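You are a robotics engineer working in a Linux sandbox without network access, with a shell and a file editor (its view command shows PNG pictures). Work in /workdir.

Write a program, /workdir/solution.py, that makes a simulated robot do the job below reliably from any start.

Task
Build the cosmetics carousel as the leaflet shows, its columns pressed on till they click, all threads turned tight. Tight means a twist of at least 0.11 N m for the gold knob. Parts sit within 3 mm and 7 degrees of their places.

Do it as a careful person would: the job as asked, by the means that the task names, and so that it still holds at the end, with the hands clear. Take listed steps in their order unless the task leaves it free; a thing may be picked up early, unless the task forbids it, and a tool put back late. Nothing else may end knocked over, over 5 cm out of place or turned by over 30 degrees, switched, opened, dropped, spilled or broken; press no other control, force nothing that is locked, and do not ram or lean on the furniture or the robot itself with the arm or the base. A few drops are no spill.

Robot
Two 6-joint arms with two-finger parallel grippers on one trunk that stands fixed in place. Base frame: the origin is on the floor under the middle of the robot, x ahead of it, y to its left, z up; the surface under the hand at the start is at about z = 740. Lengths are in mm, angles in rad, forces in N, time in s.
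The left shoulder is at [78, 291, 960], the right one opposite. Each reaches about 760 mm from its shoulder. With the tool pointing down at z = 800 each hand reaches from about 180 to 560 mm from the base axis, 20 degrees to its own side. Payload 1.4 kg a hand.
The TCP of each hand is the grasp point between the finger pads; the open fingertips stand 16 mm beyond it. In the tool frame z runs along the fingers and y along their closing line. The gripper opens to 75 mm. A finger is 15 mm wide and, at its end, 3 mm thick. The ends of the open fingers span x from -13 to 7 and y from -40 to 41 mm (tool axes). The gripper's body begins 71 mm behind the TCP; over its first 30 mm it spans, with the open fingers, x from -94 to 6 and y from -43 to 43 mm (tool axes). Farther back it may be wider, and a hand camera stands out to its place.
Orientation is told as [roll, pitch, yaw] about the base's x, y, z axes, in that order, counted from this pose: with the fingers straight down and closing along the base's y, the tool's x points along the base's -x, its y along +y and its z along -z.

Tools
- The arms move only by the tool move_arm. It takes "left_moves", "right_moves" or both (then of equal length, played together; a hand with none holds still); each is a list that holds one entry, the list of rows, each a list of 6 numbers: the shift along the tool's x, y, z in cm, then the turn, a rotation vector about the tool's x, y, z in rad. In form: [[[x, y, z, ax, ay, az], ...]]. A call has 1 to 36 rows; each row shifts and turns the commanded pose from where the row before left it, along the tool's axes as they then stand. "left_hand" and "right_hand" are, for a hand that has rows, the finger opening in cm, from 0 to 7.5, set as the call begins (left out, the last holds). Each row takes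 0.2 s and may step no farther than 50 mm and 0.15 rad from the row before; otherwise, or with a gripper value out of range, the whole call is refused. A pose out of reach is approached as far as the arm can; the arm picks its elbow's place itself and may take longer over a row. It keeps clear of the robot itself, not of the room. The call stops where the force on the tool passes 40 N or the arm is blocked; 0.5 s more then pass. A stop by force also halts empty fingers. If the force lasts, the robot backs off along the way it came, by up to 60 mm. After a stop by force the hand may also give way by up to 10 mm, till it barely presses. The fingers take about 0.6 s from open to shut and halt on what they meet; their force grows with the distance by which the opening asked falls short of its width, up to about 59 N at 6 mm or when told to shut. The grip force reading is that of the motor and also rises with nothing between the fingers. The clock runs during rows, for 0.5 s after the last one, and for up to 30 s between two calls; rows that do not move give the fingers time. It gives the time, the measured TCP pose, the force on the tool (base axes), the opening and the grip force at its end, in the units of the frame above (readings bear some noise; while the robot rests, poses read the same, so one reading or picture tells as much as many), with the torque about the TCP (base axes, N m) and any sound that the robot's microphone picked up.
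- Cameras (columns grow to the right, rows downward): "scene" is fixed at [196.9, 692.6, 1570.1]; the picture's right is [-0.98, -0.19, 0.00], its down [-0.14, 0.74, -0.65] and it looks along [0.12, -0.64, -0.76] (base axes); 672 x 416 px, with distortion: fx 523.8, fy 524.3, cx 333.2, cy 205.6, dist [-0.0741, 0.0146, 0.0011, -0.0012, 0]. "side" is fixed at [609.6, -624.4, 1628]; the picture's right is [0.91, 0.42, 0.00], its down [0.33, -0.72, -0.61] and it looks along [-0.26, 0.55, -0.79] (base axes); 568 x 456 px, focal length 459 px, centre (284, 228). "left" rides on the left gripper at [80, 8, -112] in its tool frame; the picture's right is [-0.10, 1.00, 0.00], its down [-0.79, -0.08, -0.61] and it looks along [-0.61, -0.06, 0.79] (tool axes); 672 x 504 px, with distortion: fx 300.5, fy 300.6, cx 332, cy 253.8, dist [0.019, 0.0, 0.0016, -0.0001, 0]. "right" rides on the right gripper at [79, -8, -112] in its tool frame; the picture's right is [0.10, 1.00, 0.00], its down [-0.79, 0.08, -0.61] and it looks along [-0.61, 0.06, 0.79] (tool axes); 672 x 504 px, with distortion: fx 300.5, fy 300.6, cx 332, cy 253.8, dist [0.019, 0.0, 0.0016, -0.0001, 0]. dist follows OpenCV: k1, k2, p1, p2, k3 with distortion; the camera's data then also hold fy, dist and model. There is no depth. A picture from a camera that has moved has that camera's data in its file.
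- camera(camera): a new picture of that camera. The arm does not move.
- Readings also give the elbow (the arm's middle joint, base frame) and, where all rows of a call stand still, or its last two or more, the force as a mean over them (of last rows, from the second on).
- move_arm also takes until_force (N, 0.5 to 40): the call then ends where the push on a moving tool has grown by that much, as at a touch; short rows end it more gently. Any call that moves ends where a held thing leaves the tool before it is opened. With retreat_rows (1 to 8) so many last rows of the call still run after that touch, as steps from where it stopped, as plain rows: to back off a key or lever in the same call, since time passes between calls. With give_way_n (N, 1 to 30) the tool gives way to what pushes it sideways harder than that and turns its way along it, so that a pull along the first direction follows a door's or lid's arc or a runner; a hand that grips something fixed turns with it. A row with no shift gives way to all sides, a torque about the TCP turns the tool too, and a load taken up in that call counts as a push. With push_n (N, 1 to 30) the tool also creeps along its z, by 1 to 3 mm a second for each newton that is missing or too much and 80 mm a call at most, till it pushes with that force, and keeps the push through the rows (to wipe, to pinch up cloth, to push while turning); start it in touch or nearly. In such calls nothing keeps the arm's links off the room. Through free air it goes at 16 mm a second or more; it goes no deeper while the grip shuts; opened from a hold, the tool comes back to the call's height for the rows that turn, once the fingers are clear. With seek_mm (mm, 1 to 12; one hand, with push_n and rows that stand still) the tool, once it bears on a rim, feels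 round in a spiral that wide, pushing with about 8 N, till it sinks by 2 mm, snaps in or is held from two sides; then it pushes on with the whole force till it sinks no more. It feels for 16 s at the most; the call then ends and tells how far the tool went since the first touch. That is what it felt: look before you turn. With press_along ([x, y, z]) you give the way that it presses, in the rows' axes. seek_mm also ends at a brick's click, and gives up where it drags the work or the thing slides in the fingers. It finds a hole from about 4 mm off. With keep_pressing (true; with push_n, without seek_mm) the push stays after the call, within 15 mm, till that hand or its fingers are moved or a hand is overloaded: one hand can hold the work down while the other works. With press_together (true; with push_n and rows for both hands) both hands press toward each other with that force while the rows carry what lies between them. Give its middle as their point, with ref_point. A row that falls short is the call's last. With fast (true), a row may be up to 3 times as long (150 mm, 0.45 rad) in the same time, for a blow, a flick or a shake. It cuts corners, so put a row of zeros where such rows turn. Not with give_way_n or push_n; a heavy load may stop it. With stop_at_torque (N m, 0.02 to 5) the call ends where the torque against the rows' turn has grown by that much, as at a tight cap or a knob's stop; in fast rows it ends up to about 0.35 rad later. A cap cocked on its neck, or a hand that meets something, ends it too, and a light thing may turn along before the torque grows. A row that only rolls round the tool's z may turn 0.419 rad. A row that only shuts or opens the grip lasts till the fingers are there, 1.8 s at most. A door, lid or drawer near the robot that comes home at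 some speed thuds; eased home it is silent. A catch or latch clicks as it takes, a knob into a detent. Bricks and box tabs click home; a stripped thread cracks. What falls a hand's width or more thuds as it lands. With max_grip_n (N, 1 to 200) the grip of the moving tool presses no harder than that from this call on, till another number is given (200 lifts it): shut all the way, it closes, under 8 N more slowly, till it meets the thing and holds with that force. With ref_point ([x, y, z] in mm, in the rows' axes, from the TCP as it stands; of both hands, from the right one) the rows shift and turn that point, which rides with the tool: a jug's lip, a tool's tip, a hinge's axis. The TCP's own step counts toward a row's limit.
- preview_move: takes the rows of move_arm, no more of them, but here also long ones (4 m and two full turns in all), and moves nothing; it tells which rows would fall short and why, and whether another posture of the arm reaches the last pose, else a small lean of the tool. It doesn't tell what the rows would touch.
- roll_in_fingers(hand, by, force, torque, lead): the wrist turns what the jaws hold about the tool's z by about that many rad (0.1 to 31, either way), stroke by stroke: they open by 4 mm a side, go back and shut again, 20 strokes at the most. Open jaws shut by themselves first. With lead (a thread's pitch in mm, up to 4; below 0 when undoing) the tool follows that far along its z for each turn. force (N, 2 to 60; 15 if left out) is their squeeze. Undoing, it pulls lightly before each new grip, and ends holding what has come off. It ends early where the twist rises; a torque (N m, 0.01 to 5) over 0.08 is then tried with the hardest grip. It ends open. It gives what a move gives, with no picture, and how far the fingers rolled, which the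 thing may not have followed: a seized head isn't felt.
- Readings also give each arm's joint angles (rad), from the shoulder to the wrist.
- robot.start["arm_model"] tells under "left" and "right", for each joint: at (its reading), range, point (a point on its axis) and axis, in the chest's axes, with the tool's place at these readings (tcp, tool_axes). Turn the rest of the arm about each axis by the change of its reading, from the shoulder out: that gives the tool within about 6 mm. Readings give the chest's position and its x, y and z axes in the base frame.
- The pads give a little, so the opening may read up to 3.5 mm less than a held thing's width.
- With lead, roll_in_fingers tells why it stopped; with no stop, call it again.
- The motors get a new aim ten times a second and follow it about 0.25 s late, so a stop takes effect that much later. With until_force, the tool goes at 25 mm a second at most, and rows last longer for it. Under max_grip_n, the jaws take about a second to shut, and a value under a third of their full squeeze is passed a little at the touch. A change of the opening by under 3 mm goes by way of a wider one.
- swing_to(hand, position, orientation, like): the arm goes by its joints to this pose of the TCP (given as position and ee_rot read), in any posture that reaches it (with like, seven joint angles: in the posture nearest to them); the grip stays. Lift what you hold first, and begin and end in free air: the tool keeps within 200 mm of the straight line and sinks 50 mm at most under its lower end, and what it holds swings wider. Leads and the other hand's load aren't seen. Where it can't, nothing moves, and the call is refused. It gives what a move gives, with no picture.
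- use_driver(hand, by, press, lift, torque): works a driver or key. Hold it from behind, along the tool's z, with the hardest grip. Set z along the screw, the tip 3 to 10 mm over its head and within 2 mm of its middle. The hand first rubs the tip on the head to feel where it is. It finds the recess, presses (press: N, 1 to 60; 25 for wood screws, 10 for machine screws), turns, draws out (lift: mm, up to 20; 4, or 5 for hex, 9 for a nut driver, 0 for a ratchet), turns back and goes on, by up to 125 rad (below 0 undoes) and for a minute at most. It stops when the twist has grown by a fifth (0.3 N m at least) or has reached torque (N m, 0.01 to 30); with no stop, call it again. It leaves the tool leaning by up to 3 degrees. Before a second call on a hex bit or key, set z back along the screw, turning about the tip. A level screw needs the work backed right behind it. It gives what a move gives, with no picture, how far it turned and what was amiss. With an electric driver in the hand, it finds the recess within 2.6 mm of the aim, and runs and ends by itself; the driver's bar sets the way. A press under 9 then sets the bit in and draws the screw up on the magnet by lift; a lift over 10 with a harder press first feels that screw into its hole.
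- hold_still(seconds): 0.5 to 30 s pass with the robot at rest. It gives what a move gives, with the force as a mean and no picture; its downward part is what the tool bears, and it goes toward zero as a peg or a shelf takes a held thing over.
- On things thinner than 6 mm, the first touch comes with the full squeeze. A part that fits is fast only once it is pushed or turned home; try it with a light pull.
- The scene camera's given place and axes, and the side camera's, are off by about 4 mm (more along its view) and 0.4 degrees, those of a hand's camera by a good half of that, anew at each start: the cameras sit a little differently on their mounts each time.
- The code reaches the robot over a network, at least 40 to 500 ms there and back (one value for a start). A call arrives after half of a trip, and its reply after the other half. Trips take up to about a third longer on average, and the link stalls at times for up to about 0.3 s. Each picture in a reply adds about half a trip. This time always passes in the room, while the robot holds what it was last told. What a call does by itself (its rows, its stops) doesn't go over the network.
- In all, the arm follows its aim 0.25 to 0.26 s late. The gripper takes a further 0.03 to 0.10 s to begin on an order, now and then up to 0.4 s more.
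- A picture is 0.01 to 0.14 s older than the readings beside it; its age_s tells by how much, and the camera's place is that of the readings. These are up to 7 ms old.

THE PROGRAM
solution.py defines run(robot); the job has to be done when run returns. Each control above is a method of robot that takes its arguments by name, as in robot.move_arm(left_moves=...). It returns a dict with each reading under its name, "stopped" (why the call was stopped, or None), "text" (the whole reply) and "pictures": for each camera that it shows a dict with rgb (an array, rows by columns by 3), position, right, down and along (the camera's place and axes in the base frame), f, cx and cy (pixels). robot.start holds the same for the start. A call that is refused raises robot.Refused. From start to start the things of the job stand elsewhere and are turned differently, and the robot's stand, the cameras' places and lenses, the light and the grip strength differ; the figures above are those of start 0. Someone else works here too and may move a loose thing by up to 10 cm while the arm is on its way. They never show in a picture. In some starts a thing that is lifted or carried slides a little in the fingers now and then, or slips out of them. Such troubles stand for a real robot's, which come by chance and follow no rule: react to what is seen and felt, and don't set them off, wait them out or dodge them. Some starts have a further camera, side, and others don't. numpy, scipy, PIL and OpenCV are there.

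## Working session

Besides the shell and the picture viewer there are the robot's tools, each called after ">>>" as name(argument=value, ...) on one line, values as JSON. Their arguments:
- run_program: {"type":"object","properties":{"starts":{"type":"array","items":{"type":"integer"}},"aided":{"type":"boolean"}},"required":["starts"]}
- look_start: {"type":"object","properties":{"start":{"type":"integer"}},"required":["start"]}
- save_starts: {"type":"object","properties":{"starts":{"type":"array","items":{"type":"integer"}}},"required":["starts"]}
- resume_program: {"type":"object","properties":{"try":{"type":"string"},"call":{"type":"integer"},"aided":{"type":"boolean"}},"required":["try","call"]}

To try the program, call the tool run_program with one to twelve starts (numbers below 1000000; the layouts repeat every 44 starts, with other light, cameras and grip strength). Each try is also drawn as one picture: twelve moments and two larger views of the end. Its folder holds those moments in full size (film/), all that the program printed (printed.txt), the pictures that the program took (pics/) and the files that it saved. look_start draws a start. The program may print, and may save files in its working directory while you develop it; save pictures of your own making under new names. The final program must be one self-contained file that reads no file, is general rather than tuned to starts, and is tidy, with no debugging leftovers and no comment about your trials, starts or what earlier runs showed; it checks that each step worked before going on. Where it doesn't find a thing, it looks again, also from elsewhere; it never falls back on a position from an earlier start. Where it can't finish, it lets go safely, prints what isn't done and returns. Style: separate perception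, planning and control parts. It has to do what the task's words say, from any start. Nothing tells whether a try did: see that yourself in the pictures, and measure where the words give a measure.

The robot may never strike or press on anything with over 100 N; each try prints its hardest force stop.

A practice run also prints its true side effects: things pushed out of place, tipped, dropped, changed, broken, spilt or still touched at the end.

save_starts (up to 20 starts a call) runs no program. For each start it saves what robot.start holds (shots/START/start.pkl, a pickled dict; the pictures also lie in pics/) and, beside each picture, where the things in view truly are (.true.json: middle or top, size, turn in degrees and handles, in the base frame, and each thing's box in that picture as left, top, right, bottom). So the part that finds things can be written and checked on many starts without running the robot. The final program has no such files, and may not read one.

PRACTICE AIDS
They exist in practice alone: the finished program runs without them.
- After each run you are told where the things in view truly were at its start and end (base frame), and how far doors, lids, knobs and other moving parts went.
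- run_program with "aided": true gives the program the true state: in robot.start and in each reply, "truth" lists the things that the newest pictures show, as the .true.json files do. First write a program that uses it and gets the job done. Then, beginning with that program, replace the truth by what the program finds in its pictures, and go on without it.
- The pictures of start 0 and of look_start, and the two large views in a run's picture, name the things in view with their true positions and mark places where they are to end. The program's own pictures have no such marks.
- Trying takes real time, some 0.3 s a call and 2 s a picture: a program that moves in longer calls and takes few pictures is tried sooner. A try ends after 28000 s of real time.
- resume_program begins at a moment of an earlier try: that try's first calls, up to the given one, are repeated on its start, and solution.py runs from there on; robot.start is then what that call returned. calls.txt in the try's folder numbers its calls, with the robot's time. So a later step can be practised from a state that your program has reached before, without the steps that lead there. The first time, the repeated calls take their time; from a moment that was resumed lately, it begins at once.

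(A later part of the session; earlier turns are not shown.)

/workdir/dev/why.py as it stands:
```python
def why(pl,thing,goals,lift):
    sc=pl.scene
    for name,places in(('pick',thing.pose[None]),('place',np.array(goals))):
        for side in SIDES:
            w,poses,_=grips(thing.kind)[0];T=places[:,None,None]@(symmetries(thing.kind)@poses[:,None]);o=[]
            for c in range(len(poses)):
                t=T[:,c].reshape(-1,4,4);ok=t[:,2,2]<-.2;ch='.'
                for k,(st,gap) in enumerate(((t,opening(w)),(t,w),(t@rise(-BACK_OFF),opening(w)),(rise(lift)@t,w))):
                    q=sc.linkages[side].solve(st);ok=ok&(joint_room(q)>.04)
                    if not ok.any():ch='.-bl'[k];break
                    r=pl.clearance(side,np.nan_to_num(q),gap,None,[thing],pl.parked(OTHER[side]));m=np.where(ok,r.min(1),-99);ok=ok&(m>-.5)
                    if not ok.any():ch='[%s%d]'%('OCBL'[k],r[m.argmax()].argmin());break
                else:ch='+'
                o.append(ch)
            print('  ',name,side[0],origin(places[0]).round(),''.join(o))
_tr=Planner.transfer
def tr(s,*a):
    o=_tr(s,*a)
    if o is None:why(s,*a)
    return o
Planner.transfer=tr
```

```bash
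cd /workdir; cat dev/src/f_control.py
```

```text
# ======================================================================================
# Control
# ======================================================================================

ROW_SHIFT, ROW_TURN, CALL_ROWS = 48.0, 0.145, 36
FRICTION = np.array([9.7, 5.9, 8.0, 15, 16.5, 17.5]) / 1e3  # how far a moving joint trails its aim
LOAD_FRICTION = np.array([0, 1.63, 1.8, 4, 4, 0]) / 1e3  # and how much more for each N m that it bears
PULSE_GAIN = np.array([0.8, 0.8, 0.8, 1.25, 1.25, 1.25])
GRIP_TOLERANCE = np.array([1, 0.004, 1, 0.005, 0.005, 0.012])
HOVER, ENTERED = 6.0, 4.0  # how far a part is above its entry before it goes in, and below it once it is caught
EMPTY_GAP = 1.5
LIGHT_FORCE, CLICK_FORCES = 4.0, (8, 13, 18, 24)
KNOB_SEAT = 19.85  # its height on the brush plate
THREAD_LENGTH, THREAD_TURN = 7.5, 38.0  # how far it sinks on its stud, and in how many rad
LAST_TURN = 2.5  # this much of that is done in short steps, feeling for the seat
SCREWING_GRIP, TIGHTENING_GRIP = 14, 26  # these slip before the thread can strip
TIGHT = 0.16  # N m
SEARCH_PATTERN = [(0, 0), (0, 0), (0, 1), (0, -1), (1, 0), (-1, 0)]


class Trouble(Exception):
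    """A step did not work."""


class Arm:
    """Drives one arm by its joints, making up for their friction."""

    def __init__(self, robot, side, sounds):
        self.robot, self.side, self.sounds = robot, side, sounds
        self.nominal = Linkage(side)
        self.friction_trim = np.zeros((2, 6))  # for turning up and down
        self.pulse_trim = np.zeros((2, 6))
        self.load = 0.0
        self.slack = np.zeros(6)
        self.q = None
        self.read(robot.start)
        self.aim = self.q.copy()

    def read(self, reply):
        """Takes the readings from a reply. The pose tells the joints more finely than they do."""
        self.sounds.append(str(reply.get("heard")))
        pose = shift(reply[f"{self.side}_position"])
        pose[:3, :3] = Rotation.from_euler("xyz", reply[f"{self.side}_ee_rot"]).as_matrix()
        pose = pose @ pointing(0, 0)
        j, s = reply[f"{self.side}_joint angles"], -SIDES[self.side]
        q = np.array([s * j[0], j[1], j[3], j[4], s * (j[5] - QUARTER), s * j[6]])
        weight = np.repeat([0.02, 2.5], 3)
        rows = self.nominal.jacobian(q, origin(pose)) * weight[:, None]
        miss = twist_between(self.nominal.tool(q), pose) * weight
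        q = q + np.linalg.solve(rows.T @ rows + np.eye(6), rows.T @ miss)
        if self.q is not None:
            self.slack = np.clip(self.slack + (q - self.q) / 0.003, -1, 1)
        self.q = q
        self.gap, self.torque = reply[f"{self.side}_finger_gap"], reply[f"{self.side}_wrist_torque"]

    def resync(self):
        """Makes the commanded pose known again. Rows are steps, so their small errors add up."""
        q = self.q
        pose = self.nominal.tool(q) @ inverse(pointing(0, 0))
        angles = Rotation.from_matrix(pose[:3, :3]).as_euler("xyz")
        with suppress(self.robot.Refused):
            self.read(self.robot.swing_to(hand=self.side, position=origin(pose).tolist(), orientation=angles.tolist()))
            self.aim = q

    def steps(self, aims):
        """The tool's step from each aim to the next, in its own axes, and each one's size in rows."""
        poses = self.nominal.tool(np.array(aims))
        steps = twist_between(np.eye(4), inverse(poses[:-1]) @ poses[1:])
        return steps, np.maximum(norm(steps[:, :3]) / ROW_SHIFT, norm(steps[:, 3:]) / ROW_TURN)

    def bearing(self, q, force):
        """How far the aim must lead each joint for the fingertips to push with this force."""
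        pad = placed(self.nominal.tool(q), [PAD])[0]
        return force @ self.nominal.jacobian(q, pad)[:3] / 1e3 / STIFFNESS

    def play(self, aims, gap=None, **options):
        """Commands one set of joint angles a row."""
        aims = [q + self.bearing(q, self.load * UP) for q in aims]
        rows = [self.aim]
        for aim, size in zip(aims, self.steps([self.aim, *aims])[1]):
            rows.extend(np.linspace(rows[-1], aim, int(1.2 * size if size > 1 else 0) + 2)[1:])
        steps = self.steps(rows)[0] * np.repeat([0.1, 1], 3)
        if gap is not None:
            options[f"{self.side}_hand"] = float(np.clip(gap, 0, 75)) / 10
        for first in range(0, len(steps), CALL_ROWS):
            options[f"{self.side}_moves"] = [steps[first:first + CALL_ROWS].tolist()]
            reply = self.robot.move_arm(**options)
            self.read(reply)
            if reply["stopped"] or any("out of reach" in key for key in reply):
                self.aim = self.q
                self.resync()
                raise Trouble(f"the {self.side} arm stopped: {reply['stopped'] or 'out of reach'}")
        self.aim = rows[-1]

    def friction(self, q, way):
        """How far the aim must lead each joint to keep it going this way."""
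        lead = FRICTION + LOAD_FRICTION * np.abs(gravity_load(q))
        return way * (lead + np.where(way > 0, *self.friction_trim))

    def follow(self, legs, gap=None):
        """Runs along legs, each a list of postures and a pace, and comes to rest unstrained."""
        path = [self.q]
        for postures, pace in legs:
            postures = np.array([path[-1], *postures])
            sizes = np.maximum(self.steps(postures)[1],
                               np.abs(np.diff(postures, axis=0)).max(axis=1) / 0.16)
            along = np.r_[0, np.cumsum(sizes + 1e-6)]
            count = int(1.5 * along[-1] / pace) + 2
            eased = along[-1] * (1 - np.cos(np.linspace(0, np.pi, count + 1)[1:])) / 2
            path.extend(np.transpose([np.interp(eased, along, joint) for joint in postures.T]))
        path = np.array(path)
        way, ways, ahead = np.zeros(6), [], path[-1]
        for q in path[-2::-1]:
            way = np.where(np.abs(ahead - q) > 0.003, np.sign(ahead - q), way)
            ahead = np.clip(ahead, q - 0.003, q + 0.003)
            ways.insert(0, way)
        for i in range(1, len(ways)):
            ways[i] = np.where(ways[i] == 0, ways[i - 1], ways[i])
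        aims = path[1:] + self.friction(path[1:], np.array(ways))
        self.play([self.q + 0.9 * self.friction(self.q, ways[0]), *aims, aims[-1], path[-1]], gap)
        way = ways[-1]
        far = np.max((path[-1] - path[-12:]) * way, axis=0) > 0.02
        self.slack = np.where(far, way, self.slack)
        lag = np.clip((path[-1] - self.q) * way, -0.006, 0.006) * far
        self.friction_trim += 0.25 * lag * np.array([way > 0, way < 0])
        self.friction_trim = np.clip(self.friction_trim, -0.008, 0.008)

    def lower(self, angle, tolerance):
        """Turns the shoulder alone down by an angle, aiming farther if it falls short."""
        goal = self.q[1] + angle
        for aim in (goal, goal + 2 * tolerance):
            if self.q[1] < goal - tolerance:
                self.follow([([np.r_[self.q[0], aim, self.q[2:]]], 0.06)])

    def nudge(self, change, tolerance):
        """Turns joints by a few mrad with short pulses. Friction holds the others where they are."""
        goal, wanted = self.q + change, change != 0
        self.pulse_trim *= 0.8
        for _ in range(5):
            before, left = self.q, (goal - self.q) * wanted
            way = np.sign(left) * (np.abs(left) > tolerance)
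            if not way.any() or np.abs(goal - self.q)[~wanted].max() > 0.008:
                return
            lead = 0.8 * self.friction(before, way) + way * np.where(way > 0, *self.pulse_trim)
            pulse = before + lead + PULSE_GAIN * left * np.abs(way)
            self.play([pulse, pulse, before + left * np.abs(way)])
            short = np.clip((goal - self.q) * way, -0.004, 0.004) + 0.002 * ((self.q - before) * way < 0.0005)
            self.pulse_trim = np.clip(self.pulse_trim + 0.6 * short * [way > 0, way < 0], -0.01, 0.012)

    def press(self, q, force):
        """Builds up a force from the posture q and keeps it on."""
        aim = q + self.bearing(q, force)
        self.play([*np.linspace(self.aim, aim, 5)[1:], aim])

    def relax(self):
        self.play(np.linspace(self.aim, self.q, 4)[1:])

    def stroke(self, postures, push, pace):
        """Turns what the fingers hold while pushing it down; gives the twist that resists at the end."""
        self.load = -push
        self.follow([(postures, pace)])
        self.load = 0.0
        return self.torque[2]

    def grip(self, gap, force=200):
        """Opens or shuts the fingers with the arm at rest."""
        self.read(self.robot.move_arm(**{f"{self.side}_moves": [[[0] * 6]], f"{self.side}_hand": gap / 10},
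                                      max_grip_n=force))

    def picture(self):
        reply = self.robot.camera(camera=self.side)
        self.sounds.append(str(reply.get("heard")))
        return reply["pictures"][self.side]


class Hands:
    """The things that the two hands can do: go, look, take, set down, fit."""

    def __init__(self, robot):
        self.sounds = []
        self.arms = {side: Arm(robot, side, self.sounds) for side in SIDES}
        self.scene = Scene(self.arms, robot.start["pictures"])
        self.planner = Planner(self.scene)
        self.views = {}
        self.watcher = None  # the hand that stands watching the other one at work
        self.screwed = 0.0  # how far the knob has been turned
        for side in SIDES:
            self.scene.find_fingers(side, robot.start["pictures"][side])

    def go(self, side, q, gap=None, then=()):
        """Takes an arm to a posture by a free route, and on along further legs."""
        arm = self.arms[side]
        if q is None or joint_room(q) < 0.02:
            raise Trouble(f"the {side} arm does not reach that far")
        route = self.planner.route(side, q, max(arm.gap, gap or 0))
        if route is None or self.planner.clearance(side, q, arm.gap if gap is None else gap, berth=0).min() < -5:
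            self.planner.shunned[side].append(self.scene.linkages[side].tool(q))
            raise Trouble(f"the {side} arm finds no free way")
        pace = 0.65 if self.scene.held(side) else 0.9
        self.watcher = None if self.watcher == side else self.watcher
        arm.resync()
        arm.follow([([stop], pace) for stop in route] + list(then), gap)

    def park(self, side):
        q, self.watcher = self.planner.parked(side), None
        if np.abs(q - self.arms[side].q).max() > 0.1:
            self.go(side, q)

    def free_side(self, point):
        """The empty hand that is nearer to a point."""
        return min(SIDES, key=lambda side: bool(self.scene.held(side)) - SIDES[side] * point[1] / 1e4)

    def slide(self, side, by, pace=0.3):
        arm = self.arms[side]
        arm.follow([(self.planner.straight(side, arm.q, by), pace)])

    def look(self, side):
        """Takes a picture and learns from it, after one from the other hand if that is watching."""
        if self.watcher == OTHER[side]:
            self.look(self.watcher)
        self.views[side] = view = self.scene.view(side, self.arms[side].picture())
        self.scene.observe(view)
        return view

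    def survey(self):
        """Looks over the table with both hands; learns the arms' errors and where everything is."""
        scene, planner, views = self.scene, self.planner, []

        def picture_from(side, q, gap):
            self.arms[side].follow([([q], 0.8)], gap)
            picture = self.arms[side].picture()
            scene.find_fingers(side, picture)
            self.views[side] = scene.view(side, picture)
            views.append(self.views[side])

        for side in SIDES:
            picture_from(side, planner.posture(side, 280, -0.25, 1000, 0, -0.08), 75)
        for side in SIDES:
            picture_from(side, planner.posture(side, 330, 0.85, 990, -0.5, 0), 75)
            picture_from(side, planner.posture(side, 250, 0.5, 980, 0.3, -0.2), 0)
            picture_from(side, planner.posture(side, 300, 0.0, 990, -0.3, 0.1), 0)
        scene.mat = find_mat(views)
        if scene.mat is None:
            raise Trouble("the mat with the parts is not in sight")
        for side, sense in SIDES.items():
            for x, y, heading in ((70, 250, -0.3), (90, 40, -0.4), (-50, 120, 0.5)):
                spot = placed(scene.mat[1], [[x, sense * y, MAT_TOP]])[0]
                picture_from(side, planner.overlook(side, spot, -sense * heading), 0)
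            self.arms[side].follow([([planner.parked(side)], 0.8)])
        views.sort(key=lambda view: view.side)
        scene.calibrate(views)
        loose = [thing for thing in scene.things if not thing.base]
        scene.search([thing for thing in loose if thing.shape.size > 50], views)
        scene.mat = find_mat(views)
        scene.search([thing for thing in loose if thing.lost], views)

    def find(self, thing):
        """Looks for a lost thing: round where it was last seen, then all over the table."""
        scene, views, sightings = self.scene, [], 0
        spots = [] if thing.pose is None else [origin(thing.pose) * [1, 1, 0] + MAT_TOP * UP] * 3
        table = placed(scene.mat[1], np.transpose(grid([-100, 110], [-390, -130, 130, 390], [MAT_TOP])))
        spots += sorted(table, key=lambda spot: norm(spot - spots[0]) if spots else spot[1])
        for spot, heading in zip(spots, itertools.cycle([0.7, -0.7, 0])):
            side = self.free_side(spot)
            with suppress(Trouble):
                self.park(OTHER[side])
                self.go(side, self.planner.overlook(side, spot, heading), 0)
                views.append(self.look(side))
                sightings = sightings + 1 if thing.seen else 0
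                if sightings == 2 or len(views) > 1 and scene.search([thing], views[-5:]):
                    return
        for lost in scene.stack(thing):
            lost.pose, lost.seen = None, False
        raise Trouble(f"the {thing.kind.name} is nowhere to be seen")

    def look_closer(self, side, thing, used, along=np.zeros(3)):
        """Looks at a thing from another place than the eyes already used, if the hand can get to one."""
        pose, view = self.scene.pose(thing), self.views[side]
        turns = pointing(*grid(self.planner.azimuth(side, origin(pose)) + np.array([-0.7, 0, 0.7]), [0.1, 0.6, 1.1]))
        with suppress(Trouble):
            self.go(side, self.planner.viewpoint(view, placed(pose, thing.shape.corners), turns,
                                                 self.arms[side].q, used, along))
            self.look(side)

    def watch(self, thing):
        """Has the free hand watch a held thing from the side, which shows best how it sits in the fingers."""
        side = thing.holder
        self.scene.loosen([thing], 0.35 * SLIDE)
        self.look_closer(OTHER[side], thing, [self.views[side].eye], self.scene.tool(side)[:3, 1])
        self.watcher = OTHER[side] if thing.seen else None

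    def clasp(self, thing, transfer, force=200):
        """Closes a hand's fingers on a thing where it is."""
        side, scene = transfer.side, self.scene
< truncated lines 295-328 >
...   self.park(OTHER[side])
        lying = self.clasp(thing, transfer)
        slip = lever(origin(pinched), PAD) @ twist_between(pinched, lying) * [1, 0, 1, 0, 1, 0]
        thing.holder, thing.base, self.arms[side].load = side, None, thing.kind.hold[2]
        self.scene.put(thing, twisted(pinched, lever(PAD, origin(pinched)) @ slip), [0.8, 0.5, 0.7, 0.012, 0.03, 0.012])
        self.slide(side, 35 * UP, 0.25)
        self.look(side)
        self.check_held(thing)

    def check_held(self, thing):
        """Raises Trouble if the readings or the pictures say that the thing has left its place in the fingers."""
        if thing.lost and self.arms[thing.holder].gap > EMPTY_GAP:
            self.watch(thing)
            self.park(OTHER[thing.holder])
        if thing.lost or self.arms[thing.holder].gap < EMPTY_GAP:
            raise Trouble(f"the {thing.kind.name} has slipped")

    def unhand(self, thing):
        """Takes in that a thing is no longer held."""
        pose = thing.base.pose @ thing.seat if thing.base else self.scene.pose(thing)
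        self.arms[thing.holder].load, thing.holder = 0.0, None
        self.scene.put(thing, pose, [1, 1, 1.5, 0.03, 0.03, 0.04])

    def let_go(self, side, width=0):
        """Opens the fingers, backs away and looks at what was left."""
        arm, thing, tool = self.arms[side], self.scene.held(side), self.scene.tool(side)
        if thing:
            self.unhand(thing)
        arm.grip(opening(max(arm.gap + 1, width)))
        self.slide(side, -BACK_OFF * tool[:3, 2])
        self.look(side)

    def recover(self):
        """After a step went wrong: takes in what has fallen, and draws the hands clear."""
        for side, arm in self.arms.items():
            self.planner.shunned[side].append(self.scene.tool(side))
            thing = self.scene.held(side)
            if thing and arm.gap < EMPTY_GAP:
                self.unhand(thing)
                thing.pose = rise(MAT_TOP - lowest(thing.shape, thing.pose)) @ thing.pose
                thing.misses, thing = 2, None
            arm.load = thing.kind.hold[2] if thing else 0.0
            if self.planner.clearance(side, arm.q, arm.gap, thing).min() < 5:
                with suppress(Trouble):
                    arm.relax()
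                    self.slide(side, 30 * UP, 0.2) if thing else self.let_go(side)

    def set_down(self, thing, places):
        """Sets a held thing down on the mat, at the handiest of the places."""
        side = thing.holder
        self.park(OTHER[side])
        pose = self.planner.placing(thing, places, 20)[0]
        if pose is None:
            raise Trouble(f"the {thing.kind.name} can't be set down there")
        q = self.scene.linkages[side].solve(rise(-1) @ pose @ inverse(thing.pose))
        line = self.planner.straight(side, q, 25 * UP)[::-1]
        self.go(side, line[0], then=[(line, 0.15)])
        self.arms[side].press(q, -2.5 * UP)
        self.arms[side].relax()
        self.let_go(side)
        self.scene.level(thing)

    def home(self, thing, base, seat):
        """Where a held thing belongs, turned as it is held as far as its symmetry allows."""
        period = thing.kind.period if base.kind.period else 0
        return turned_like(base.pose @ seat, self.scene.pose(thing), period)

    def entry(self, side, joint, seat):
        """How a part stands on its base as it begins to go in. The shoulder lowers it on a slant, so a
        divider on the near side has its inner end raised, to pass the hub."""
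        place = joint.base.pose @ seat
        near = place[:3, 0] @ unit(origin(self.scene.linkages[side].base - place)) > 0.2
        return seat @ rise(joint.depth) @ (rise(1.5) @ turn(Y, 0.05) if near and joint.kind in DIVIDERS else np.eye(4))

    def hover(self, thing, entry, height=HOVER):
        """Brings a held thing to just over its entry, so that lowering the shoulder alone takes it there."""
        side = thing.holder
        linkage = self.scene.linkages[side]
        q = linkage.solve(entry @ inverse(thing.pose))
        if joint_room(q) < 0:
            raise Trouble(f"the place of the {thing.kind.name} is out of reach")
        q[1] += height / linkage.jacobian(q, origin(entry))[2, 1]
        line = self.planner.straight(side, q, 22 * UP)[::-1]
        self.go(side, line[0], then=[(line, 0.15)])

    def line_up(self, thing, joint, seat, offset):
        """Looks and corrects till the hovering thing is in line with its seat; gives the shoulder's
        turn that then brings it to the entry."""
        side = thing.holder
        arm, tolerance = self.arms[side], joint.play / np.array([1, 1, 1, 500, 600, 200])
        for attempt in range(8):
            self.look(side)
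            self.check_held(thing)
            if joint.base.lost:
                raise Trouble(f"the {joint.base.kind.name} is not where it was")
            entry = self.home(thing, joint.base, self.entry(side, joint, seat @ shift([*offset, 0])))
            change = self.planner.last_turns(side, thing.pose, entry, joint.girth)
            if np.abs(change[3:]).max() > 0.035 or change[1] < 0.003 or attempt == 4:
                self.slide(side, 12 * UP)
                self.hover(thing, entry, HOVER + 1.5 + attempt)
            elif not thing.misses:
                arm.nudge(change * [0, 0, 0, 1, 1, 1], tolerance)
                left = self.planner.last_turns(side, thing.pose, entry, joint.girth)
                if np.all(np.abs(left) + 0.15 * np.abs(change) < (1.5 + 0.3 * attempt) * tolerance):
                    return left[1]
        raise Trouble(f"the {thing.kind.name} can't be lined up")

    def short_of(self, thing, joint, seat):
        """How far a held thing is above its seat; for a divider, its higher end."""
        pose = inverse(joint.base.pose @ seat) @ self.scene.pose(thing)
        return pose[2, 3] + abs(pose[2, 0]) * joint.girth * (thing.kind in DIVIDERS)

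    def insert(self, thing, joint, seat, offset):
        """Lowers a hovering thing into its seat; tells whether it went in."""
        side = thing.holder
        lower = self.line_up(thing, joint, seat, offset)
        arm, linkage = self.arms[side], self.scene.linkages[side]
        sink = -linkage.jacobian(arm.q, origin(self.scene.pose(thing)))[2, 1]
        arm.lower(lower + ENTERED / sink, 1.2 / sink)
        home, pose = self.home(thing, joint.base, seat @ rise(-1)), self.scene.pose(thing)
        if thing.kind in DIVIDERS:
            home = shift(origin(home - pose)) @ pose
        seated = linkage.solve(home @ inverse(thing.pose))
        if joint_room(seated) < 0:
            raise Trouble(f"the place of the {thing.kind.name} is out of reach")
        arm.follow([([seated], 0.08)])
        self.scene.loosen([thing], [0.3, 0.1, 0.3, 0.003, 0.02, 0.003])
        self.touched(joint.base)
        if thing.kind is KNOB:
            arm.press(seated, -LIGHT_FORCE * UP)
            arm.relax()
        if thing.kind is KNOB or self.watcher:
            self.look(side)
        return self.short_of(thing, joint, seat) < max(2, joint.depth - 4.5)

    def fit(self, thing, joint):
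        """Puts a held thing into one of the joint's seats and keeps hold of it; gives that seat."""
        side, scene = thing.holder, self.scene
        self.park(OTHER[side])
        pose, index = self.planner.placing(thing, joint.base.pose @ joint.seats, joint.depth + HOVER)
        if pose is None:
            raise Trouble(f"the {thing.kind.name} can't be put in with this grip")
        seat = joint.seats[index]
        if thing.shape.size > 50:
            tool = pose @ rise(joint.depth + 30) @ inverse(thing.pose)
            below = joint.base if joint.base.shape.size > 50 else joint.base.base
            q = self.planner.viewpoint(self.views[side], placed(below.pose, below.shape.corners),
                                       shift(-origin(tool))[None] @ tool,
                                       scene.linkages[side].solve(pose @ rise(joint.depth) @ inverse(thing.pose)))
            if q is not None:
                self.go(side, q)
                self.look(side)
                self.check_held(thing)
        period = thing.kind.period if joint.base.kind.period else 0
        self.hover(thing, turned_like(joint.base.pose @ self.entry(side, joint, seat), pose, period))
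        if thing.kind in DIVIDERS:
            self.watch(thing)
        for offset in joint.play * np.array(SEARCH_PATTERN):
            if self.insert(thing, joint, seat, offset):
                return inverse(joint.base.pose) @ self.home(thing, joint.base, seat)
            self.slide(side, (joint.depth + 18 - self.short_of(thing, joint, seat)) * UP, 0.15)
            self.watch(thing)
            self.hover(thing, self.home(thing, joint.base, self.entry(side, joint, seat)))
            self.look(OTHER[side])
        raise Trouble(f"the {thing.kind.name} does not go in")

    def touched(self, thing):
        """Allows that a thing, and each one that it sits on, gave way a little."""
        while thing:
            spin = 0.05 if thing.kind is LARGE_TRAY else 0.005
            self.scene.loosen(self.scene.stack(thing), [0.4, 0.4, 0.1, 0.002, 0.002, spin])
            thing = thing.base

    def all_clicked(self):
        """Whether each built-in column was heard to click, and again after it was heard to come loose."""
        heard = " ".join(self.sounds)
        built = [thing for thing in self.scene.things if thing.kind in COLUMNS and thing.base]
        return heard.count("snap") - heard.count("pop") >= len(built)

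    def press_till_clicked(self, side, q):
        """Presses down the middle of the carousel, ever harder, till all its columns have clicked."""
        for force in CLICK_FORCES:
            self.arms[side].press(q, -force * UP)
            if self.all_clicked():
                break
        self.arms[side].relax()

    def push_home(self, thing, joint, seat):
        """Presses an inserted thing down, lets go of it and checks that it sits."""
        side = thing.holder
        arm = self.arms[side]
        q = self.planner.straight(side, arm.q, -np.clip(self.short_of(thing, joint, seat), 0, 5) * UP)[-1]
        thing.base, thing.seat = joint.base, seat
        with suppress(Trouble):
            if thing.kind in (*ASIDE, KNOB):
                arm.press(q, -LIGHT_FORCE * UP)
                arm.relax()
            else:
                self.press_till_clicked(side, q)
        self.let_go(side)
        self.check_seat(side, thing)
        if thing.kind in COLUMNS and not self.all_clicked():
            thing.base = None
            raise Trouble(f"the {thing.kind.name} did not click")

    def check_seat(self, side, thing):
        """Raises Trouble unless the newest picture, or one from elsewhere, shows the thing in its seat."""
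        eyes = []
        while not (thing.seen and thing.seated):
            if len(eyes) == 2:
                thing.base, thing.misses = None, 0 if thing.seen else 2
                raise Trouble(f"the {thing.kind.name} does not sit in its place")
            eyes.append(self.views[side].eye)
            self.look_closer(side, thing, eyes)

    def turn_carousel(self, carousel, angle, transfer):
        """Turns the built parts on their foot by the topmost one, which comes first."""
        side, scene = transfer.side, self.scene
        self.park(OTHER[side])
        self.clasp(carousel[0], transfer)
        centre = origin(carousel[0].pose)
        arc = scene.linkages[side].solve(spun(scene.tool(side), centre, np.linspace(0, angle, 9)))
        arc = arc[np.cumprod(joint_room(arc) > 0) > 0]
        self.arms[side].follow([(arc, 0.4)])
        scene.spin(carousel, angle * (len(arc) - 1) / 8)
        self.let_go(side)

    def stroking(self, side, knob, turns):
        """The postures in which a hand holds the knob with each of the tool's turns."""
        head = placed(knob.base.pose @ knob.seat, [KNOB.hold[0] * UP])[0]
        postures = self.scene.linkages[side].solve(shift(head) @ turns)
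        if np.sum(joint_room(postures) > 0.03) < 2:
            raise Trouble("the gold knob is out of reach")
        return postures[joint_room(postures) > 0.03]

    def turn_knob(self, side, knob, turns):
        """Takes the open hand back round the knob, grips it and makes one stroke: a brisk one while the
        knob is far from its seat, else in short steps. Tells whether the knob has got tight."""
        arm, postures = self.arms[side], self.stroking(side, knob, turns)
        by_height = (knob.seat[2, 3] - KNOB_SEAT) / THREAD_LENGTH * THREAD_TURN
        to_go = np.clip(THREAD_TURN - self.screwed, by_height - 4, by_height + LAST_TURN)
        free_steps = min(int((to_go - LAST_TURN) / STROKE_STEP), len(postures) - 1)
        arm.resync()
        arm.follow([(postures[norm(postures - arm.q).argmin()::-1], 0.95)])
        arm.grip(0, SCREWING_GRIP if free_steps > 4 else TIGHTENING_GRIP)
        if arm.gap < KNOB.hold[1] - 4.5:
            raise Trouble("the fingers did not close on the gold knob")
        steps = resisted = 0
        if free_steps > 4:
            steps = free_steps
            arm.stroke(postures[:steps + 1], 3, 0.85)
        while free_steps <= 4 and steps < len(postures) - 2 and resisted < 2:
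            steps += 2 - resisted
            resisted = resisted + 1 if arm.stroke(postures[steps - 1:steps + 1], 1.5, 0.6) > TIGHT else 0
        self.screwed += steps * STROKE_STEP
        arm.relax()
        arm.grip(opening(KNOB.hold[1]))
        self.touched(knob)
        self.scene.loosen([knob], [0.3, 0.3, 1, 0.005, 0.005, 0])
        self.look(side)
        knob.seat = rise(np.clip((inverse(knob.base.pose) @ knob.pose)[2, 3], KNOB_SEAT, KNOB_SEAT + THREAD_LENGTH))
        if knob.lost:
            raise Trouble("the gold knob is not on its stud")
        return resisted == 2

    def screw_on(self, knob, divider, hold, turns):
        """Holds the carousel by a divider, screws the knob down with the other hand and turns it tight."""
        side = OTHER[hold.side]
        arm, open_gap = self.arms[side], opening(KNOB.hold[1])
        self.park(side)
        self.clasp(divider, hold)
        self.scene.put(knob, knob.base.pose @ knob.seat, [0.7, 0.7, 1, 0.01, 0.01, 0])
        grip = inverse(knob.pose) @ shift(placed(knob.pose, [KNOB.hold[0] * UP])[0]) @ turns[len(turns) // 2]
        self.clasp(knob, Transfer(side, grip, KNOB.hold[1]), SCREWING_GRIP)
        arm.grip(open_gap)
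        limit = self.screwed + 1.4 * THREAD_TURN
        while not self.turn_knob(side, knob, turns):
            if self.screwed > limit:
                raise Trouble("the gold knob does not get tight")
        for _ in range(3):
            if not self.all_clicked():
                arm.grip(0)
                self.press_till_clicked(side, arm.q)
                arm.grip(open_gap)
        self.let_go(side)
        self.let_go(hold.side)
        self.check_seat(hold.side, divider)
```

```bash
cd /workdir; cat dev/src/g_job.py
```

```text
# ======================================================================================
# The job
# ======================================================================================

TRIES = 7  # for each step


@dataclass
class Joint:
    """One step of the leaflet: parts of one kind go onto a base."""
    kind: Kind
    seats: np.ndarray  # where they belong, in the base's axes
    depth: float  # how far they slide in
    play: float  # how far off they may be and still go in
    girth: float  # how far from their axis that play is measured; 0 if they are round there
    base: Thing = None


def groove_seats(radius):
    return turn(Z, np.arange(4) * QUARTER) @ shift([radius, 0, 3])


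LEAFLET = [
    Joint(RING, rise([16]), 20, 2.0, 0),
    Joint(LARGE_TRAY, rise([24]), 12, 1.5, 0),
    Joint(TALL_DIVIDER, groove_seats(49.6), 11.7, 0.7, 30),
    Joint(LONG_COLUMN, rise([19]), 14, 1.5, 20),
    Joint(MEDIUM_TRAY, rise([65]), 14, 1.5, 20),
    Joint(LOW_DIVIDER, groove_seats(39.6), 11.7, 0.7, 25),
    Joint(SHORT_COLUMN, rise([19]), 14, 1.5, 20),
    Joint(SMALL_TRAY, rise([35]), 14, 1.5, 20),
    Joint(SHORT_COLUMN, rise([19]), 14, 1.5, 20),
    Joint(PLATE, rise([35]), 14, 1.5, 20),
    Joint(KNOB, rise([KNOB_SEAT + THREAD_LENGTH]), 3.5, 1.0, 0),
]
CLEARED_BEFORE = {LARGE_TRAY: (*COLUMNS, MEDIUM_TRAY, SMALL_TRAY, PLATE, KNOB), MEDIUM_TRAY: (LOW_DIVIDER,)}


def room_filled(joints):
    """The room that the parts of these steps fill, however the carousel is turned."""
    base, room = np.eye(4), Shape()
    for joint in joints:
        corners = placed(base @ joint.seats[0], joint.kind.shape.corners)
        room.tube(0, norm(corners[:, :2]).max(), corners[:, 2].min(), corners[:, 2].max())
        base = base if joint.kind in ASIDE else base @ joint.seats[0]
    return room.done()


class Job:
    def __init__(self, robot):
        self.hands, self.refused = Hands(robot), robot.Refused
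        self.scene, self.planner = self.hands.scene, self.hands.planner
        self.foot = self.scene.add(FOOT)
        for kind in (LARGE_TRAY, MEDIUM_TRAY, PLATE):
            self.scene.add(kind)
        for rack_kind, kind in ((TALL_RACK, TALL_DIVIDER), (LOW_RACK, LOW_DIVIDER)):
            rack = self.scene.add(rack_kind)
            for y in (-51, -17, 17, 51):
                self.scene.add(kind, rack, shift([0, y, 3.6]))
        for kind in (SMALL_TRAY, RING, LONG_COLUMN, SHORT_COLUMN, SHORT_COLUMN, KNOB):
            self.scene.add(kind)

    def next_joint(self):
        """The first step of the leaflet that is not done, with the seats that are still free."""
        base = self.foot
        for joint in LEAFLET:
            riders = [thing for thing in self.scene.things if thing.base is base and thing.kind is joint.kind]
            free = [seat for seat in joint.seats if all(norm(origin(seat - rider.seat)) > 10 for rider in riders)]
            if free:
                return replace(joint, base=base, seats=np.array(free))
            base = base if joint.kind in ASIDE else riders[0]
        return None

    def loose(self, kind):
        """The parts of a kind that are not built in: first a held one, then by their distance from the foot."""
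        parts = [thing for thing in self.scene.things if thing.kind is kind and thing not in self.scene.stack(self.foot)]
        return sorted(parts, key=lambda part: np.inf if part.pose is None else
                      0 if part.holder else norm(origin(part.pose - self.foot.pose)))

    def relocate(self, thing):
        """Finds a lost thing again, and first what it sat on if that is lost too."""
        eyes = []
        while thing.lost and thing.base and thing.pose is not None and len(eyes) < 2:
            side = self.hands.free_side(origin(thing.pose))
            eyes.append(self.hands.views[side].eye)
            self.hands.look_closer(side, thing, eyes)
        if thing.base and thing.base.lost and (thing.lost or not thing.seen):
            self.relocate(thing.base)
        if thing.lost and thing.base and thing.kind is LARGE_TRAY:
            self.hands.find(self.foot)
        if thing.lost and not thing.holder:
            thing.base = None
            self.hands.find(thing)

    def move_aside(self, thing, suits=lambda place: True):
        """Sets a part down where it is out of the way; tells whether there was such a place."""
        for transfer in self.planner.asides(thing, (room_filled(LEAFLET), self.foot.pose)):
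            if suits(transfer.stopover):
                self.hands.take(thing, transfer)
                self.hands.set_down(thing, [transfer.stopover])
                return True
        return False

    def clear_site(self, kinds):
        """Moves aside the parts of these kinds that the growing carousel would cover or hem in."""
        for count, joint in enumerate(LEAFLET):
            for thing in self.loose(joint.kind) if joint.kind in kinds else ():
                with suppress(Trouble):
                    self.relocate(thing)
                tower = room_filled(LEAFLET[:count + (joint.kind in DIVIDERS)]), self.foot.pose
                if not thing.lost and self.planner.in_the_way(thing, tower):
                    self.move_aside(thing)

    def make_room(self, thing, goals, lift):
        """Moves aside a loose part that keeps the hands from a thing or its goals; tells whether it did."""
        others = [other for other in self.scene.things
                  if not other.lost and not other.base and other.kind.hold and other not in (thing, self.foot)]
        others.sort(key=lambda other: norm(origin(other.pose - thing.pose)) - other.shape.size)
        gone = {}
        while others and not self.planner.feasible(thing, goals, lift, gone):
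            gone[others.pop(0)] = None
        if not gone or not self.planner.feasible(thing, goals, lift, gone):
            return False
        hindrance = list(gone)[-1]
        return self.move_aside(hindrance, lambda place: self.planner.feasible(thing, goals, lift, gone | {hindrance: place}))

    def fetch(self, joint):
        """Picks up a part for the joint. Gives it, or None if it had to be set down for a new grip."""
        lift = joint.depth + 15
        for thing in self.loose(joint.kind):
            self.relocate(thing)
            carousel = [part for part in self.scene.stack(self.foot) if part.kind not in (FOOT, RING)]
            carousel.sort(key=lambda part: part is not joint.base)
            for _ in range(4 if carousel else 0):
                turning = self.planner.turning(thing, joint.base.pose @ joint.seats, lift, carousel)
                if not turning:
                    break
                self.hands.turn_carousel(carousel, *turning)
            if thing.holder:
                return thing
            transfer = self.planner.transfer(thing, joint.base.pose @ joint.seats, lift)
            if transfer:
                self.hands.take(thing, transfer)
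                if transfer.stopover is None:
                    return thing
                return self.hands.set_down(thing, [transfer.stopover])
        for thing in self.loose(joint.kind):
            if self.make_room(thing, joint.base.pose @ joint.seats, lift):
                return None
            thing.misses += 2
        raise Trouble(f"no hand can bring the {joint.kind.name} to its place")

    def mount(self, joint):
        """Puts one more part of the joint's kind in its place."""
        self.relocate(joint.base)
        if not self.loose(joint.kind)[0].holder:
            for rider in self.scene.stack(joint.base)[1:]:
                if rider.lost or not rider.seated:
                    self.hands.check_seat(self.hands.free_side(origin(rider.pose)), rider)
            self.clear_site(CLEARED_BEFORE.get(joint.kind, ()))
        thing = self.fetch(joint)
        if thing:
            self.hands.push_home(thing, joint, self.hands.fit(thing, joint))

    def free_hands(self, keep=None):
        """Sets down whatever the hands hold, unless it is of the kind to keep."""
        for thing in filter(None, map(self.scene.held, SIDES)):
            if thing.kind is not keep:
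                self.hands.set_down(thing, self.planner.stopovers(thing))

    def tighten(self):
        built = self.scene.stack(self.foot)
        knob = next(part for part in built if part.kind is KNOB)
        if knob.lost:
            knob.base = None
            raise Trouble("the gold knob has come off")
        plan = self.planner.screwing(knob, [part for part in built if part.kind is TALL_DIVIDER])
        if plan is None:
            raise Trouble("the hands can't both hold the carousel and turn the gold knob")
        self.hands.screw_on(knob, *plan)
        if not self.hands.all_clicked():
            raise Trouble("a column has come loose")

    def inspect(self):
        """Looks at the finished carousel from both sides; raises Trouble if a part is out of its place."""
        built = self.scene.stack(self.foot)[1:]
        for part in built:
            self.scene.loosen(self.scene.stack(part), [0.3, 0.3, 0.3, 0.005, 0.005, 0.005])
        for side in SIDES:
            self.hands.park(OTHER[side])
            self.hands.look_closer(side, next(part for part in built if part.kind is MEDIUM_TRAY), [])
        amiss = {part.kind.name for part in built if part.lost or not part.seated}
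        amiss |= {part.kind.name for part in built if part.kind is KNOB and part.seat[2, 3] > KNOB_SEAT + 2}
        if amiss:
            raise Trouble(f"not seen in place: {', '.join(sorted(amiss))}")

    def build(self):
        """Works through the leaflet, trying each step anew when it goes wrong."""
        tries = Counter()
        while True:
            joint = self.next_joint()
            step = joint and (joint.base, joint.kind, len(joint.seats))
            tries[step] += 1
            if tries[step] > TRIES:
                raise Trouble(f"the {joint.kind.name} is not in its place" if joint else "the gold knob is not tight")
            try:
                if not joint:
                    return self.tighten()
                self.free_hands(keep=joint.kind if tries[step] % 3 or joint.kind in DIVIDERS else None)
                self.mount(joint)
            except (Trouble, self.refused) as trouble:
                print(f"Trying again: {trouble}.")
                self.hands.recover()

    def stand_back(self):
        with suppress(Trouble):
            self.free_hands()
        for side in SIDES:
            with suppress(Trouble):
                self.hands.park(side)


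def run(robot):
    job = Job(robot)
    try:
        job.hands.survey()
        job.build()
        job.inspect()
        print("The carousel is built.")
    except (Trouble, robot.Refused) as trouble:
        print(f"Not done: {trouble}.")
    finally:
        job.stand_back()
```

```bash
cd /workdir; sed -n 293,330p dev/src/f_control.py; for r in 8816 8814 8823 8824 8832; do echo == $r; cat runs/017_start$r/printed.txt | tail -2;  grep CHECKPOINT runs/017_start$r/trace.txt | awk '{printf "%s:%s/%s ", $4,$1,$2}'; echo; ls runs/017_start$r/pics/*.png | wc -l; done
```

```text
        """Closes a hand's fingers on a thing where it is."""
        side, scene = transfer.side, self.scene
        arm = self.arms[side]
        for _ in range(2):
            ready = transfer.tool(thing.pose) @ rise(-BACK_OFF)
            self.go(side, scene.linkages[side].solve(ready), opening(transfer.span))
            if not thing.base:
                scene.loosen([thing], [1, 1, 0.1, 0.002, 0.002, 1 / thing.shape.size])
            self.look(side)
            if not (thing.seen or thing.base and thing.base.seen and not thing.lost):
                thing.misses += 2
                raise Trouble(f"the {thing.kind.name} is not where it was")
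            goal = transfer.tool(thing.pose)
            if norm(origin(goal @ rise(-BACK_OFF)) - origin(ready)) < 8:
                break
        q = scene.linkages[side].solve(goal)
        if joint_room(q) < 0.02:
            raise Trouble(f"the {thing.kind.name} is out of reach")
        arm.follow([(self.planner.straight(side, q, -0.7 * BACK_OFF * goal[:3, 2])[::-1], 0.22)])
        arrived = norm(origin(scene.tool(side) - goal)) < 10
        if arrived:
            arm.nudge(self.planner.last_turns(side, shift(PAD), goal @ shift(PAD), 30), GRIP_TOLERANCE)
        lying = inverse(scene.tool(side)) @ goal @ inverse(transfer.grip)
        if arrived:
            arm.grip(0, force)
        self.touched(thing)
        if not max(EMPTY_GAP, transfer.width - 4.5) < arm.gap < transfer.width + 2:
            scene.loosen([thing], np.repeat([2, 2 / thing.shape.size], 3))
            self.let_go(side, transfer.span)
            raise Trouble(f"the fingers did not close on the {thing.kind.name}")
        return lying

    def take(self, thing, transfer):
        """Picks a thing up and measures how it sits in the fingers."""
        side, pinched = transfer.side, inverse(transfer.grip)
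        self.park(OTHER[side])
        lying = self.clasp(thing, transfer)
        slip = lever(origin(pinched), PAD) @ twist_between(pinched, lying) * [1, 0, 1, 0, 1, 0]
== 8816
CAPPED
real 6031 cpu 160 sim 1521
survey:30/62s gr15:50/124s lt1:75/174s td5:108/261s td6:139/317s td7:169/373s td8:210/441s lc16:232/491s mt2:252/532s ld10:287/588s ld11:322/651s ld12:358/716s ld13:386/773s sc17:417/835s st14:443/887s sc18:516/1050s bp3:539/1108s gk19:612/1267s 
189
== 8814
CAPPED
real 6007 cpu 143 sim 1659
survey:30/68s gr15:48/134s lt1:83/245s td8:117/308s td7:147/365s td6:179/430s td5:220/514s lc16:240/566s mt2:261/611s ld13:379/826s ld12:416/900s ld11:502/1080s ld10:531/1170s ld12:535/1178s sc17:558/1236s st14:580/1285s sc18:602/1337s bp3:648/1445s gk19:676/1511s 
199
== 8823
CAPPED
real 6012 cpu 143 sim 1507
survey:30/66s gr15:51/132s lt1:94/259s td8:121/314s td7:153/378s td6:181/438s td5:214/502s lc16:235/548s mt2:259/596s ld10:293/660s ld11:332/734s ld12:363/800s ld13:395/867s sc17:417/926s st14:442/979s sc18:465/1028s bp3:487/1084s gk19:508/1130s 
160
== 8824
CAPPED
real 6004 cpu 150 sim 1589
survey:30/65s gr15:71/172s lt1:101/235s td5:137/299s td6:169/360s td7:212/439s td8:260/526s lc16:280/573s mt2:303/623s ld13:333/674s ld12:369/743s ld11:400/802s ld10:436/871s sc18:457/919s st14:499/1012s sc17:525/1069s bp3:550/1125s gk19:613/1290s 
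197
== 8832
CAPPED
real 6000 cpu 136 sim 1682
survey:30/69s gr15:68/174s lt1:108/274s td8:144/337s td7:186/424s td6:214/487s td5:250/558s lc16:273/613s mt2:326/726s ld10:356/788s ld11:395/866s ld12:429/938s ld13:473/1026s sc18:515/1118s st14:549/1199s sc17:573/1283s bp3:595/1337s gk19:627/1402s 
192
```

```bash
cd /workdir; for r in 8816 8814 8823 8824 8832; do echo == $r; grep -E "KNOB|TOR|TROUBLE" runs/017_start$r/trace.txt | tail -32 | cut -d' ' -f2- | tr '\n' ';' | sed 's/  */ /g'; echo; done
```

```text
== 8816
958s TROUBLE the left arm stopped: stopped in row 14 (left hand): the held thing left the tool; the commanded pose is now the measured one;1311s TOR 2;1313s KNOB 2.2 [ 0.11 -0.04 7.26];1331s TOR 6;1333s KNOB 4.4 [ 0.21 -0.1 6.86];1350s TOR 0;1353s KNOB 6.6 [ 0.33 -0.09 6.3 ];1371s TOR 3;1373s KNOB 8.8 [ 0.42 -0.15 5.86];1391s TOR 3;1393s KNOB 11.0 [ 0.4 -0.1 5.4];1410s TOR -1;1413s KNOB 13.2 [ 0.35 -0.1 4.95];1431s TOR 5;1433s KNOB 15.4 [ 0.47 -0.13 4.51];1450s TOR 4;1453s KNOB 17.6 [ 0.54 -0.14 4.05];1470s TOR 0;1473s KNOB 19.8 [ 0.55 -0.14 3.55];1490s TOR 2;1493s KNOB 22.0 [ 0.54 -0.1 3.13];1510s TOR 1;1513s KNOB 24.2 [ 0.44 -0.12 2.7 ];
== 8814
724s TROUBLE the low divider can't be lined up;1024s TROUBLE the right arm stopped: out of reach;1348s TROUBLE the right arm stopped: out of reach;1361s TROUBLE the right arm stopped: out of reach;1570s TOR 3;1573s KNOB 2.4 [-0.12 -0.04 7.38];1593s TOR -3;1596s KNOB 4.8 [-0.28 0.1 6.98];1615s TOR 1;1618s KNOB 7.2 [-0.51 0.18 6.61];1637s TOR 6;1640s KNOB 9.6 [-0.7 0.31 6.2 ];1659s TOR 4;
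== 8823
1205s TOR 1;1208s KNOB 2.4 [-0.06 -0.03 7.4 ];1227s TOR 2;1230s KNOB 4.8 [-0.06 0. 6.91];1249s TOR 4;1252s KNOB 7.2 [-0.02 0. 6.4 ];1271s TOR -4;1274s KNOB 9.6 [ 0.1 -0.02 5.95];1293s TOR 3;1296s KNOB 12.0 [ 0.19 -0.09 5.5 ];1315s TOR 4;1318s KNOB 14.4 [ 0.14 -0.06 5.02];1337s TOR -2;1340s KNOB 16.8 [ 0.12 -0.04 4.56];1360s TOR 6;1362s KNOB 19.2 [0.17 0.02 4.02];1381s TOR 1;1384s KNOB 21.6 [0.06 0.03 3.58];1403s TOR 3;1406s KNOB 24.0 [0.08 0.03 3.08];1426s TOR 0;1428s KNOB 26.4 [-0.06 0.01 2.54];1448s TOR 1;1451s KNOB 28.8 [-0.04 -0.14 2.12];1470s TOR 0;1472s KNOB 31.2 [ 0. -0.19 1.67];1492s TOR 1;1495s KNOB 33.6 [-0.01 -0.15 1.14];
== 8824
932s TROUBLE the small tray is not where it was;1144s TROUBLE the gold knob is not where it was;1338s TOR 1;1341s KNOB 1.6 [ 0. -0.02 7.05];1357s TOR 6;1360s KNOB 3.2 [-0.34 0. 7.24];1375s TOR 4;1378s KNOB 4.8 [-0.54 0.05 6.91];1394s TOR -1;1397s KNOB 6.4 [-0.66 0.05 6.42];1413s TOR 3;1416s KNOB 8.0 [-0.69 0.06 6. ];1431s TOR 2;1434s KNOB 9.6 [-0.85 0.17 5.94];1450s TOR 1;1453s KNOB 11.2 [-0.96 0.06 5.55];1469s TOR 3;1472s KNOB 12.8 [-1.03 0.18 5.25];1487s TOR 2;1490s KNOB 14.4 [-1.13 0.14 4.96];1505s TOR 1;1508s KNOB 16.0 [-1.21 0.22 4.7 ];1524s TOR 6;1526s KNOB 17.6 [-1.34 0.23 4.48];1542s TOR 1;1545s KNOB 19.2 [-1.35 0.2 4.08];1561s TOR 3;1564s KNOB 20.8 [-1.46 0.28 3.78];1579s TOR -1;1582s KNOB 22.4 [-1.41 0.19 3.41];
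== 8832
115s TROUBLE the fingers did not close on the glide ring;120s TROUBLE the glide ring is not where it was;1452s TOR 3;1455s KNOB 1.6 [ 0.06 -0.21 7.58];1471s TOR 3;1474s KNOB 3.2 [-0.01 -0.37 7.17];1490s TOR -1;1493s KNOB 4.8 [ 0.03 -0.71 6.75];1509s TOR 2;1512s KNOB 6.4 [ 0.07 -0.95 6.42];1528s TOR 3;1531s KNOB 8.0 [ 0.05 -1.17 5.99];1547s TOR 4;1550s KNOB 9.6 [ 0.08 -1.34 5.68];1566s TOR 6;1569s KNOB 11.2 [ 0.07 -1.44 5.32];1584s TOR 1;1587s KNOB 12.8 [ 0.11 -1.64 4.93];1603s TOR 0;1606s KNOB 14.4 [ 0.12 -1.66 4.55];1622s TOR 0;1625s KNOB 16.0 [ 0.11 -1.78 4.29];1641s TOR 4;1644s KNOB 17.6 [ 0.11 -1.98 3.91];1660s TOR 5;1663s KNOB 19.2 [ 0.16 -2.01 3.57];1679s TOR 3;
```

```bash
cd /workdir; ls -la --time-style=full-iso runs/017_start8823/pics | sed -n '4,8p'; ls -la --time-style=full-iso runs/017_start8823/ck* | awk '{print $7,$9}' | sort | cut -c1-8,19-; tail -22 runs/017_start8823/calls.txt; cat dev/mock.py | head -80
```

```text
-rw-r--r-- 1 agent agent    270 1970-01-01 00:00:00.000000000 +0000 000_left.json
-rw-r--r-- 1 agent agent 400068 1970-01-01 00:00:00.000000000 +0000 000_left.png
-rw-r--r-- 1 agent agent    270 1970-01-01 00:00:00.000000000 +0000 000_right.json
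-rw-r--r-- 1 agent agent 415358 1970-01-01 00:00:00.000000000 +0000 000_right.png
-rw-r--r-- 1 agent agent    275 1970-01-01 00:00:00.000000000 +0000 000_scene.json
21:09:23 runs/017_start8823/ck30.pkl
21:12:57 runs/017_start8823/ck51.pkl
21:24:13 runs/017_start8823/ck94.pkl
21:25:53 runs/017_start8823/ck121.pkl
21:27:40 runs/017_start8823/ck153.pkl
21:29:29 runs/017_start8823/ck181.pkl
21:31:30 runs/017_start8823/ck214.pkl
21:32:56 runs/017_start8823/ck235.pkl
21:34:42 runs/017_start8823/ck259.pkl
21:37:15 runs/017_start8823/ck293.pkl
21:40:12 runs/017_start8823/ck332.pkl
21:42:52 runs/017_start8823/ck363.pkl
21:45:28 runs/017_start8823/ck395.pkl
21:47:52 runs/017_start8823/ck417.pkl
21:50:47 runs/017_start8823/ck442.pkl
21:53:51 runs/017_start8823/ck465.pkl
21:56:21 runs/017_start8823/ck487.pkl
22:00:09 runs/017_start8823/ck508.pkl
606 1439.9 s move_arm
607 1447.8 s move_arm
608 1449.3 s move_arm
609 1450.6 s move_arm
610 1450.9 s camera
611 1452.2 s swing_to
612 1459.5 s move_arm
613 1461.8 s move_arm
614 1469.6 s move_arm
615 1471.1 s move_arm
616 1472.3 s move_arm
617 1472.7 s camera
618 1474.3 s swing_to
619 1481.6 s move_arm
620 1483.8 s move_arm
621 1491.7 s move_arm
622 1493.6 s move_arm
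623 1494.8 s move_arm
624 1495.2 s camera
625 1496.8 s swing_to
626 1504.2 s move_arm
627 1506.6 s move_arm
exec(open('/workdir/dev/off.py').read())
import traceback
class Fake:
    class Refused(Exception):pass
    def __init__(s,st):
        s.start=st;a={k:Arm(s,k,[]) for k in SIDES};s.q={k:a[k].q for k in a};s.T={k:a[k].nominal.tool(a[k].q) for k in a};s.gap={k:75 for k in a};s.t=0;s.n=0;s.width=0;s.np=0
    def out(s):
        o=dict(stopped=None,clock=s.t,heard="snap")
        for k,q in s.q.items():
            T=Linkage(k).tool(q);g=-SIDES[k];o[k+'_position']=origin(T);o[k+'_ee_rot']=Rotation.from_matrix((T@inverse(pointing(0,0)))[:3,:3]).as_euler('xyz')
            o[k+'_joint angles']=[g*q[0],q[1],0,q[2],q[3],g*q[4]+QUARTER,g*q[5]];o[k+'_finger_gap']=s.gap[k];o[k+'_ft_force']=[0,0,0];o[k+'_wrist_torque']=[0,0,.2]
        return o
    def move_arm(s,**kw):
        s.n+=1
        for k in SIDES:
            if k+'_hand' in kw:s.gap[k]=kw[k+'_hand']*10 or s.width
            for r in kw.get(k+'_moves',[[]])[0]:
                assert norm(np.array(r[:3]))<=5 and norm(np.array(r[3:]))<=.15,r
                s.T[k]=s.T[k]@twisted(np.eye(4),np.array(r)*np.repeat([10,1],3));a=Linkage(k).solve(s.T[k]);s.t+=.2
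                if joint_room(a)<0:print('   aim beyond limits',k,a);continue
                arm=JOB.hands.arms[k];a=a-arm.bearing(a,arm.load*UP);f=arm.friction(a,np.ones(6))
                if not s.frozen:s.q[k]=np.clip(s.q[k],a-f,a+f)
        s.t+=.8;return s.out()
    frozen=False
def look(s,side):
    R.np+=1;s.views[side]=s.views.get(side) or s.scene.view(side,R.start['pictures'][side])
    for t in s.scene.things:t.seen=t.pose is not None;t.misses=0
    return s.views[side]
Hands.look=look
def survey(s):
    sc=s.scene;sc.mat=MAT
    for t,p in zip([t for t in sc.things if not t.base],POSES):
        if p is not None:sc.put(t,p,np.ones(6)*.01)
    for k in SIDES:s.arms[k].follow([([s.planner.parked(k)],.8)]);s.look(k)
Hands.survey=survey
_t=Hands.clasp
def take(s,t,tr,*a):
    R.width=tr.width-1;OUT.append('@'*(t in s.scene.stack(JOB.foot))+''.join(w[0] for w in t.kind.name.split())+tr.side[0].upper()+'%.0f'%np.degrees(np.pi-lean_of(t.pose@tr.grip))+('>' if tr.stopover is not None else ''));return _t(s,t,tr,*a)
Hands.clasp=take
def sw(s,hand,**k):s.T[hand]=Linkage(hand).tool(s.q[hand]);s.t+=1;s.n+=1;return s.out()
Fake.swing_to=sw
_p=Arm.press
def press(s,*a):R.frozen=True;_p(s,*a)
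Arm.press=press
_r=Arm.relax
def relax(s):_r(s);R.frozen=False
Arm.relax=relax
_k=Hands.turn_knob
def tk(s,side,k,*a):k.pose=k.base.pose@rise(KNOB_SEAT);return _k(s,side,k,*a)
Hands.turn_knob=tk
_j=Job.__init__
def ji(s,r):_j(s,r);globals()['JOB']=s
Job.__init__=ji
exec(open('/workdir/dev/why.py').read())
for s in map(int,sys.argv[1:]):
    R=Fake(pickle.load(open(f'/workdir/shots/{s}/start.pkl','rb')));S=pickle.load(open(f'/workdir/dev/sur/{s}.sur','rb'));POSES=S['poses'];MAT=(Shape().box(*S['half'][:2],0,748).done(),S['mat']);OUT=[];t0=time.time()
    try:run(R)
    except Trouble as e:OUT.append(str(e))
    except Exception:traceback.print_exc()
    print(s,round(time.time()-t0),'cpu',round(R.t),'s',R.n,R.np,' '.join(OUT))
```

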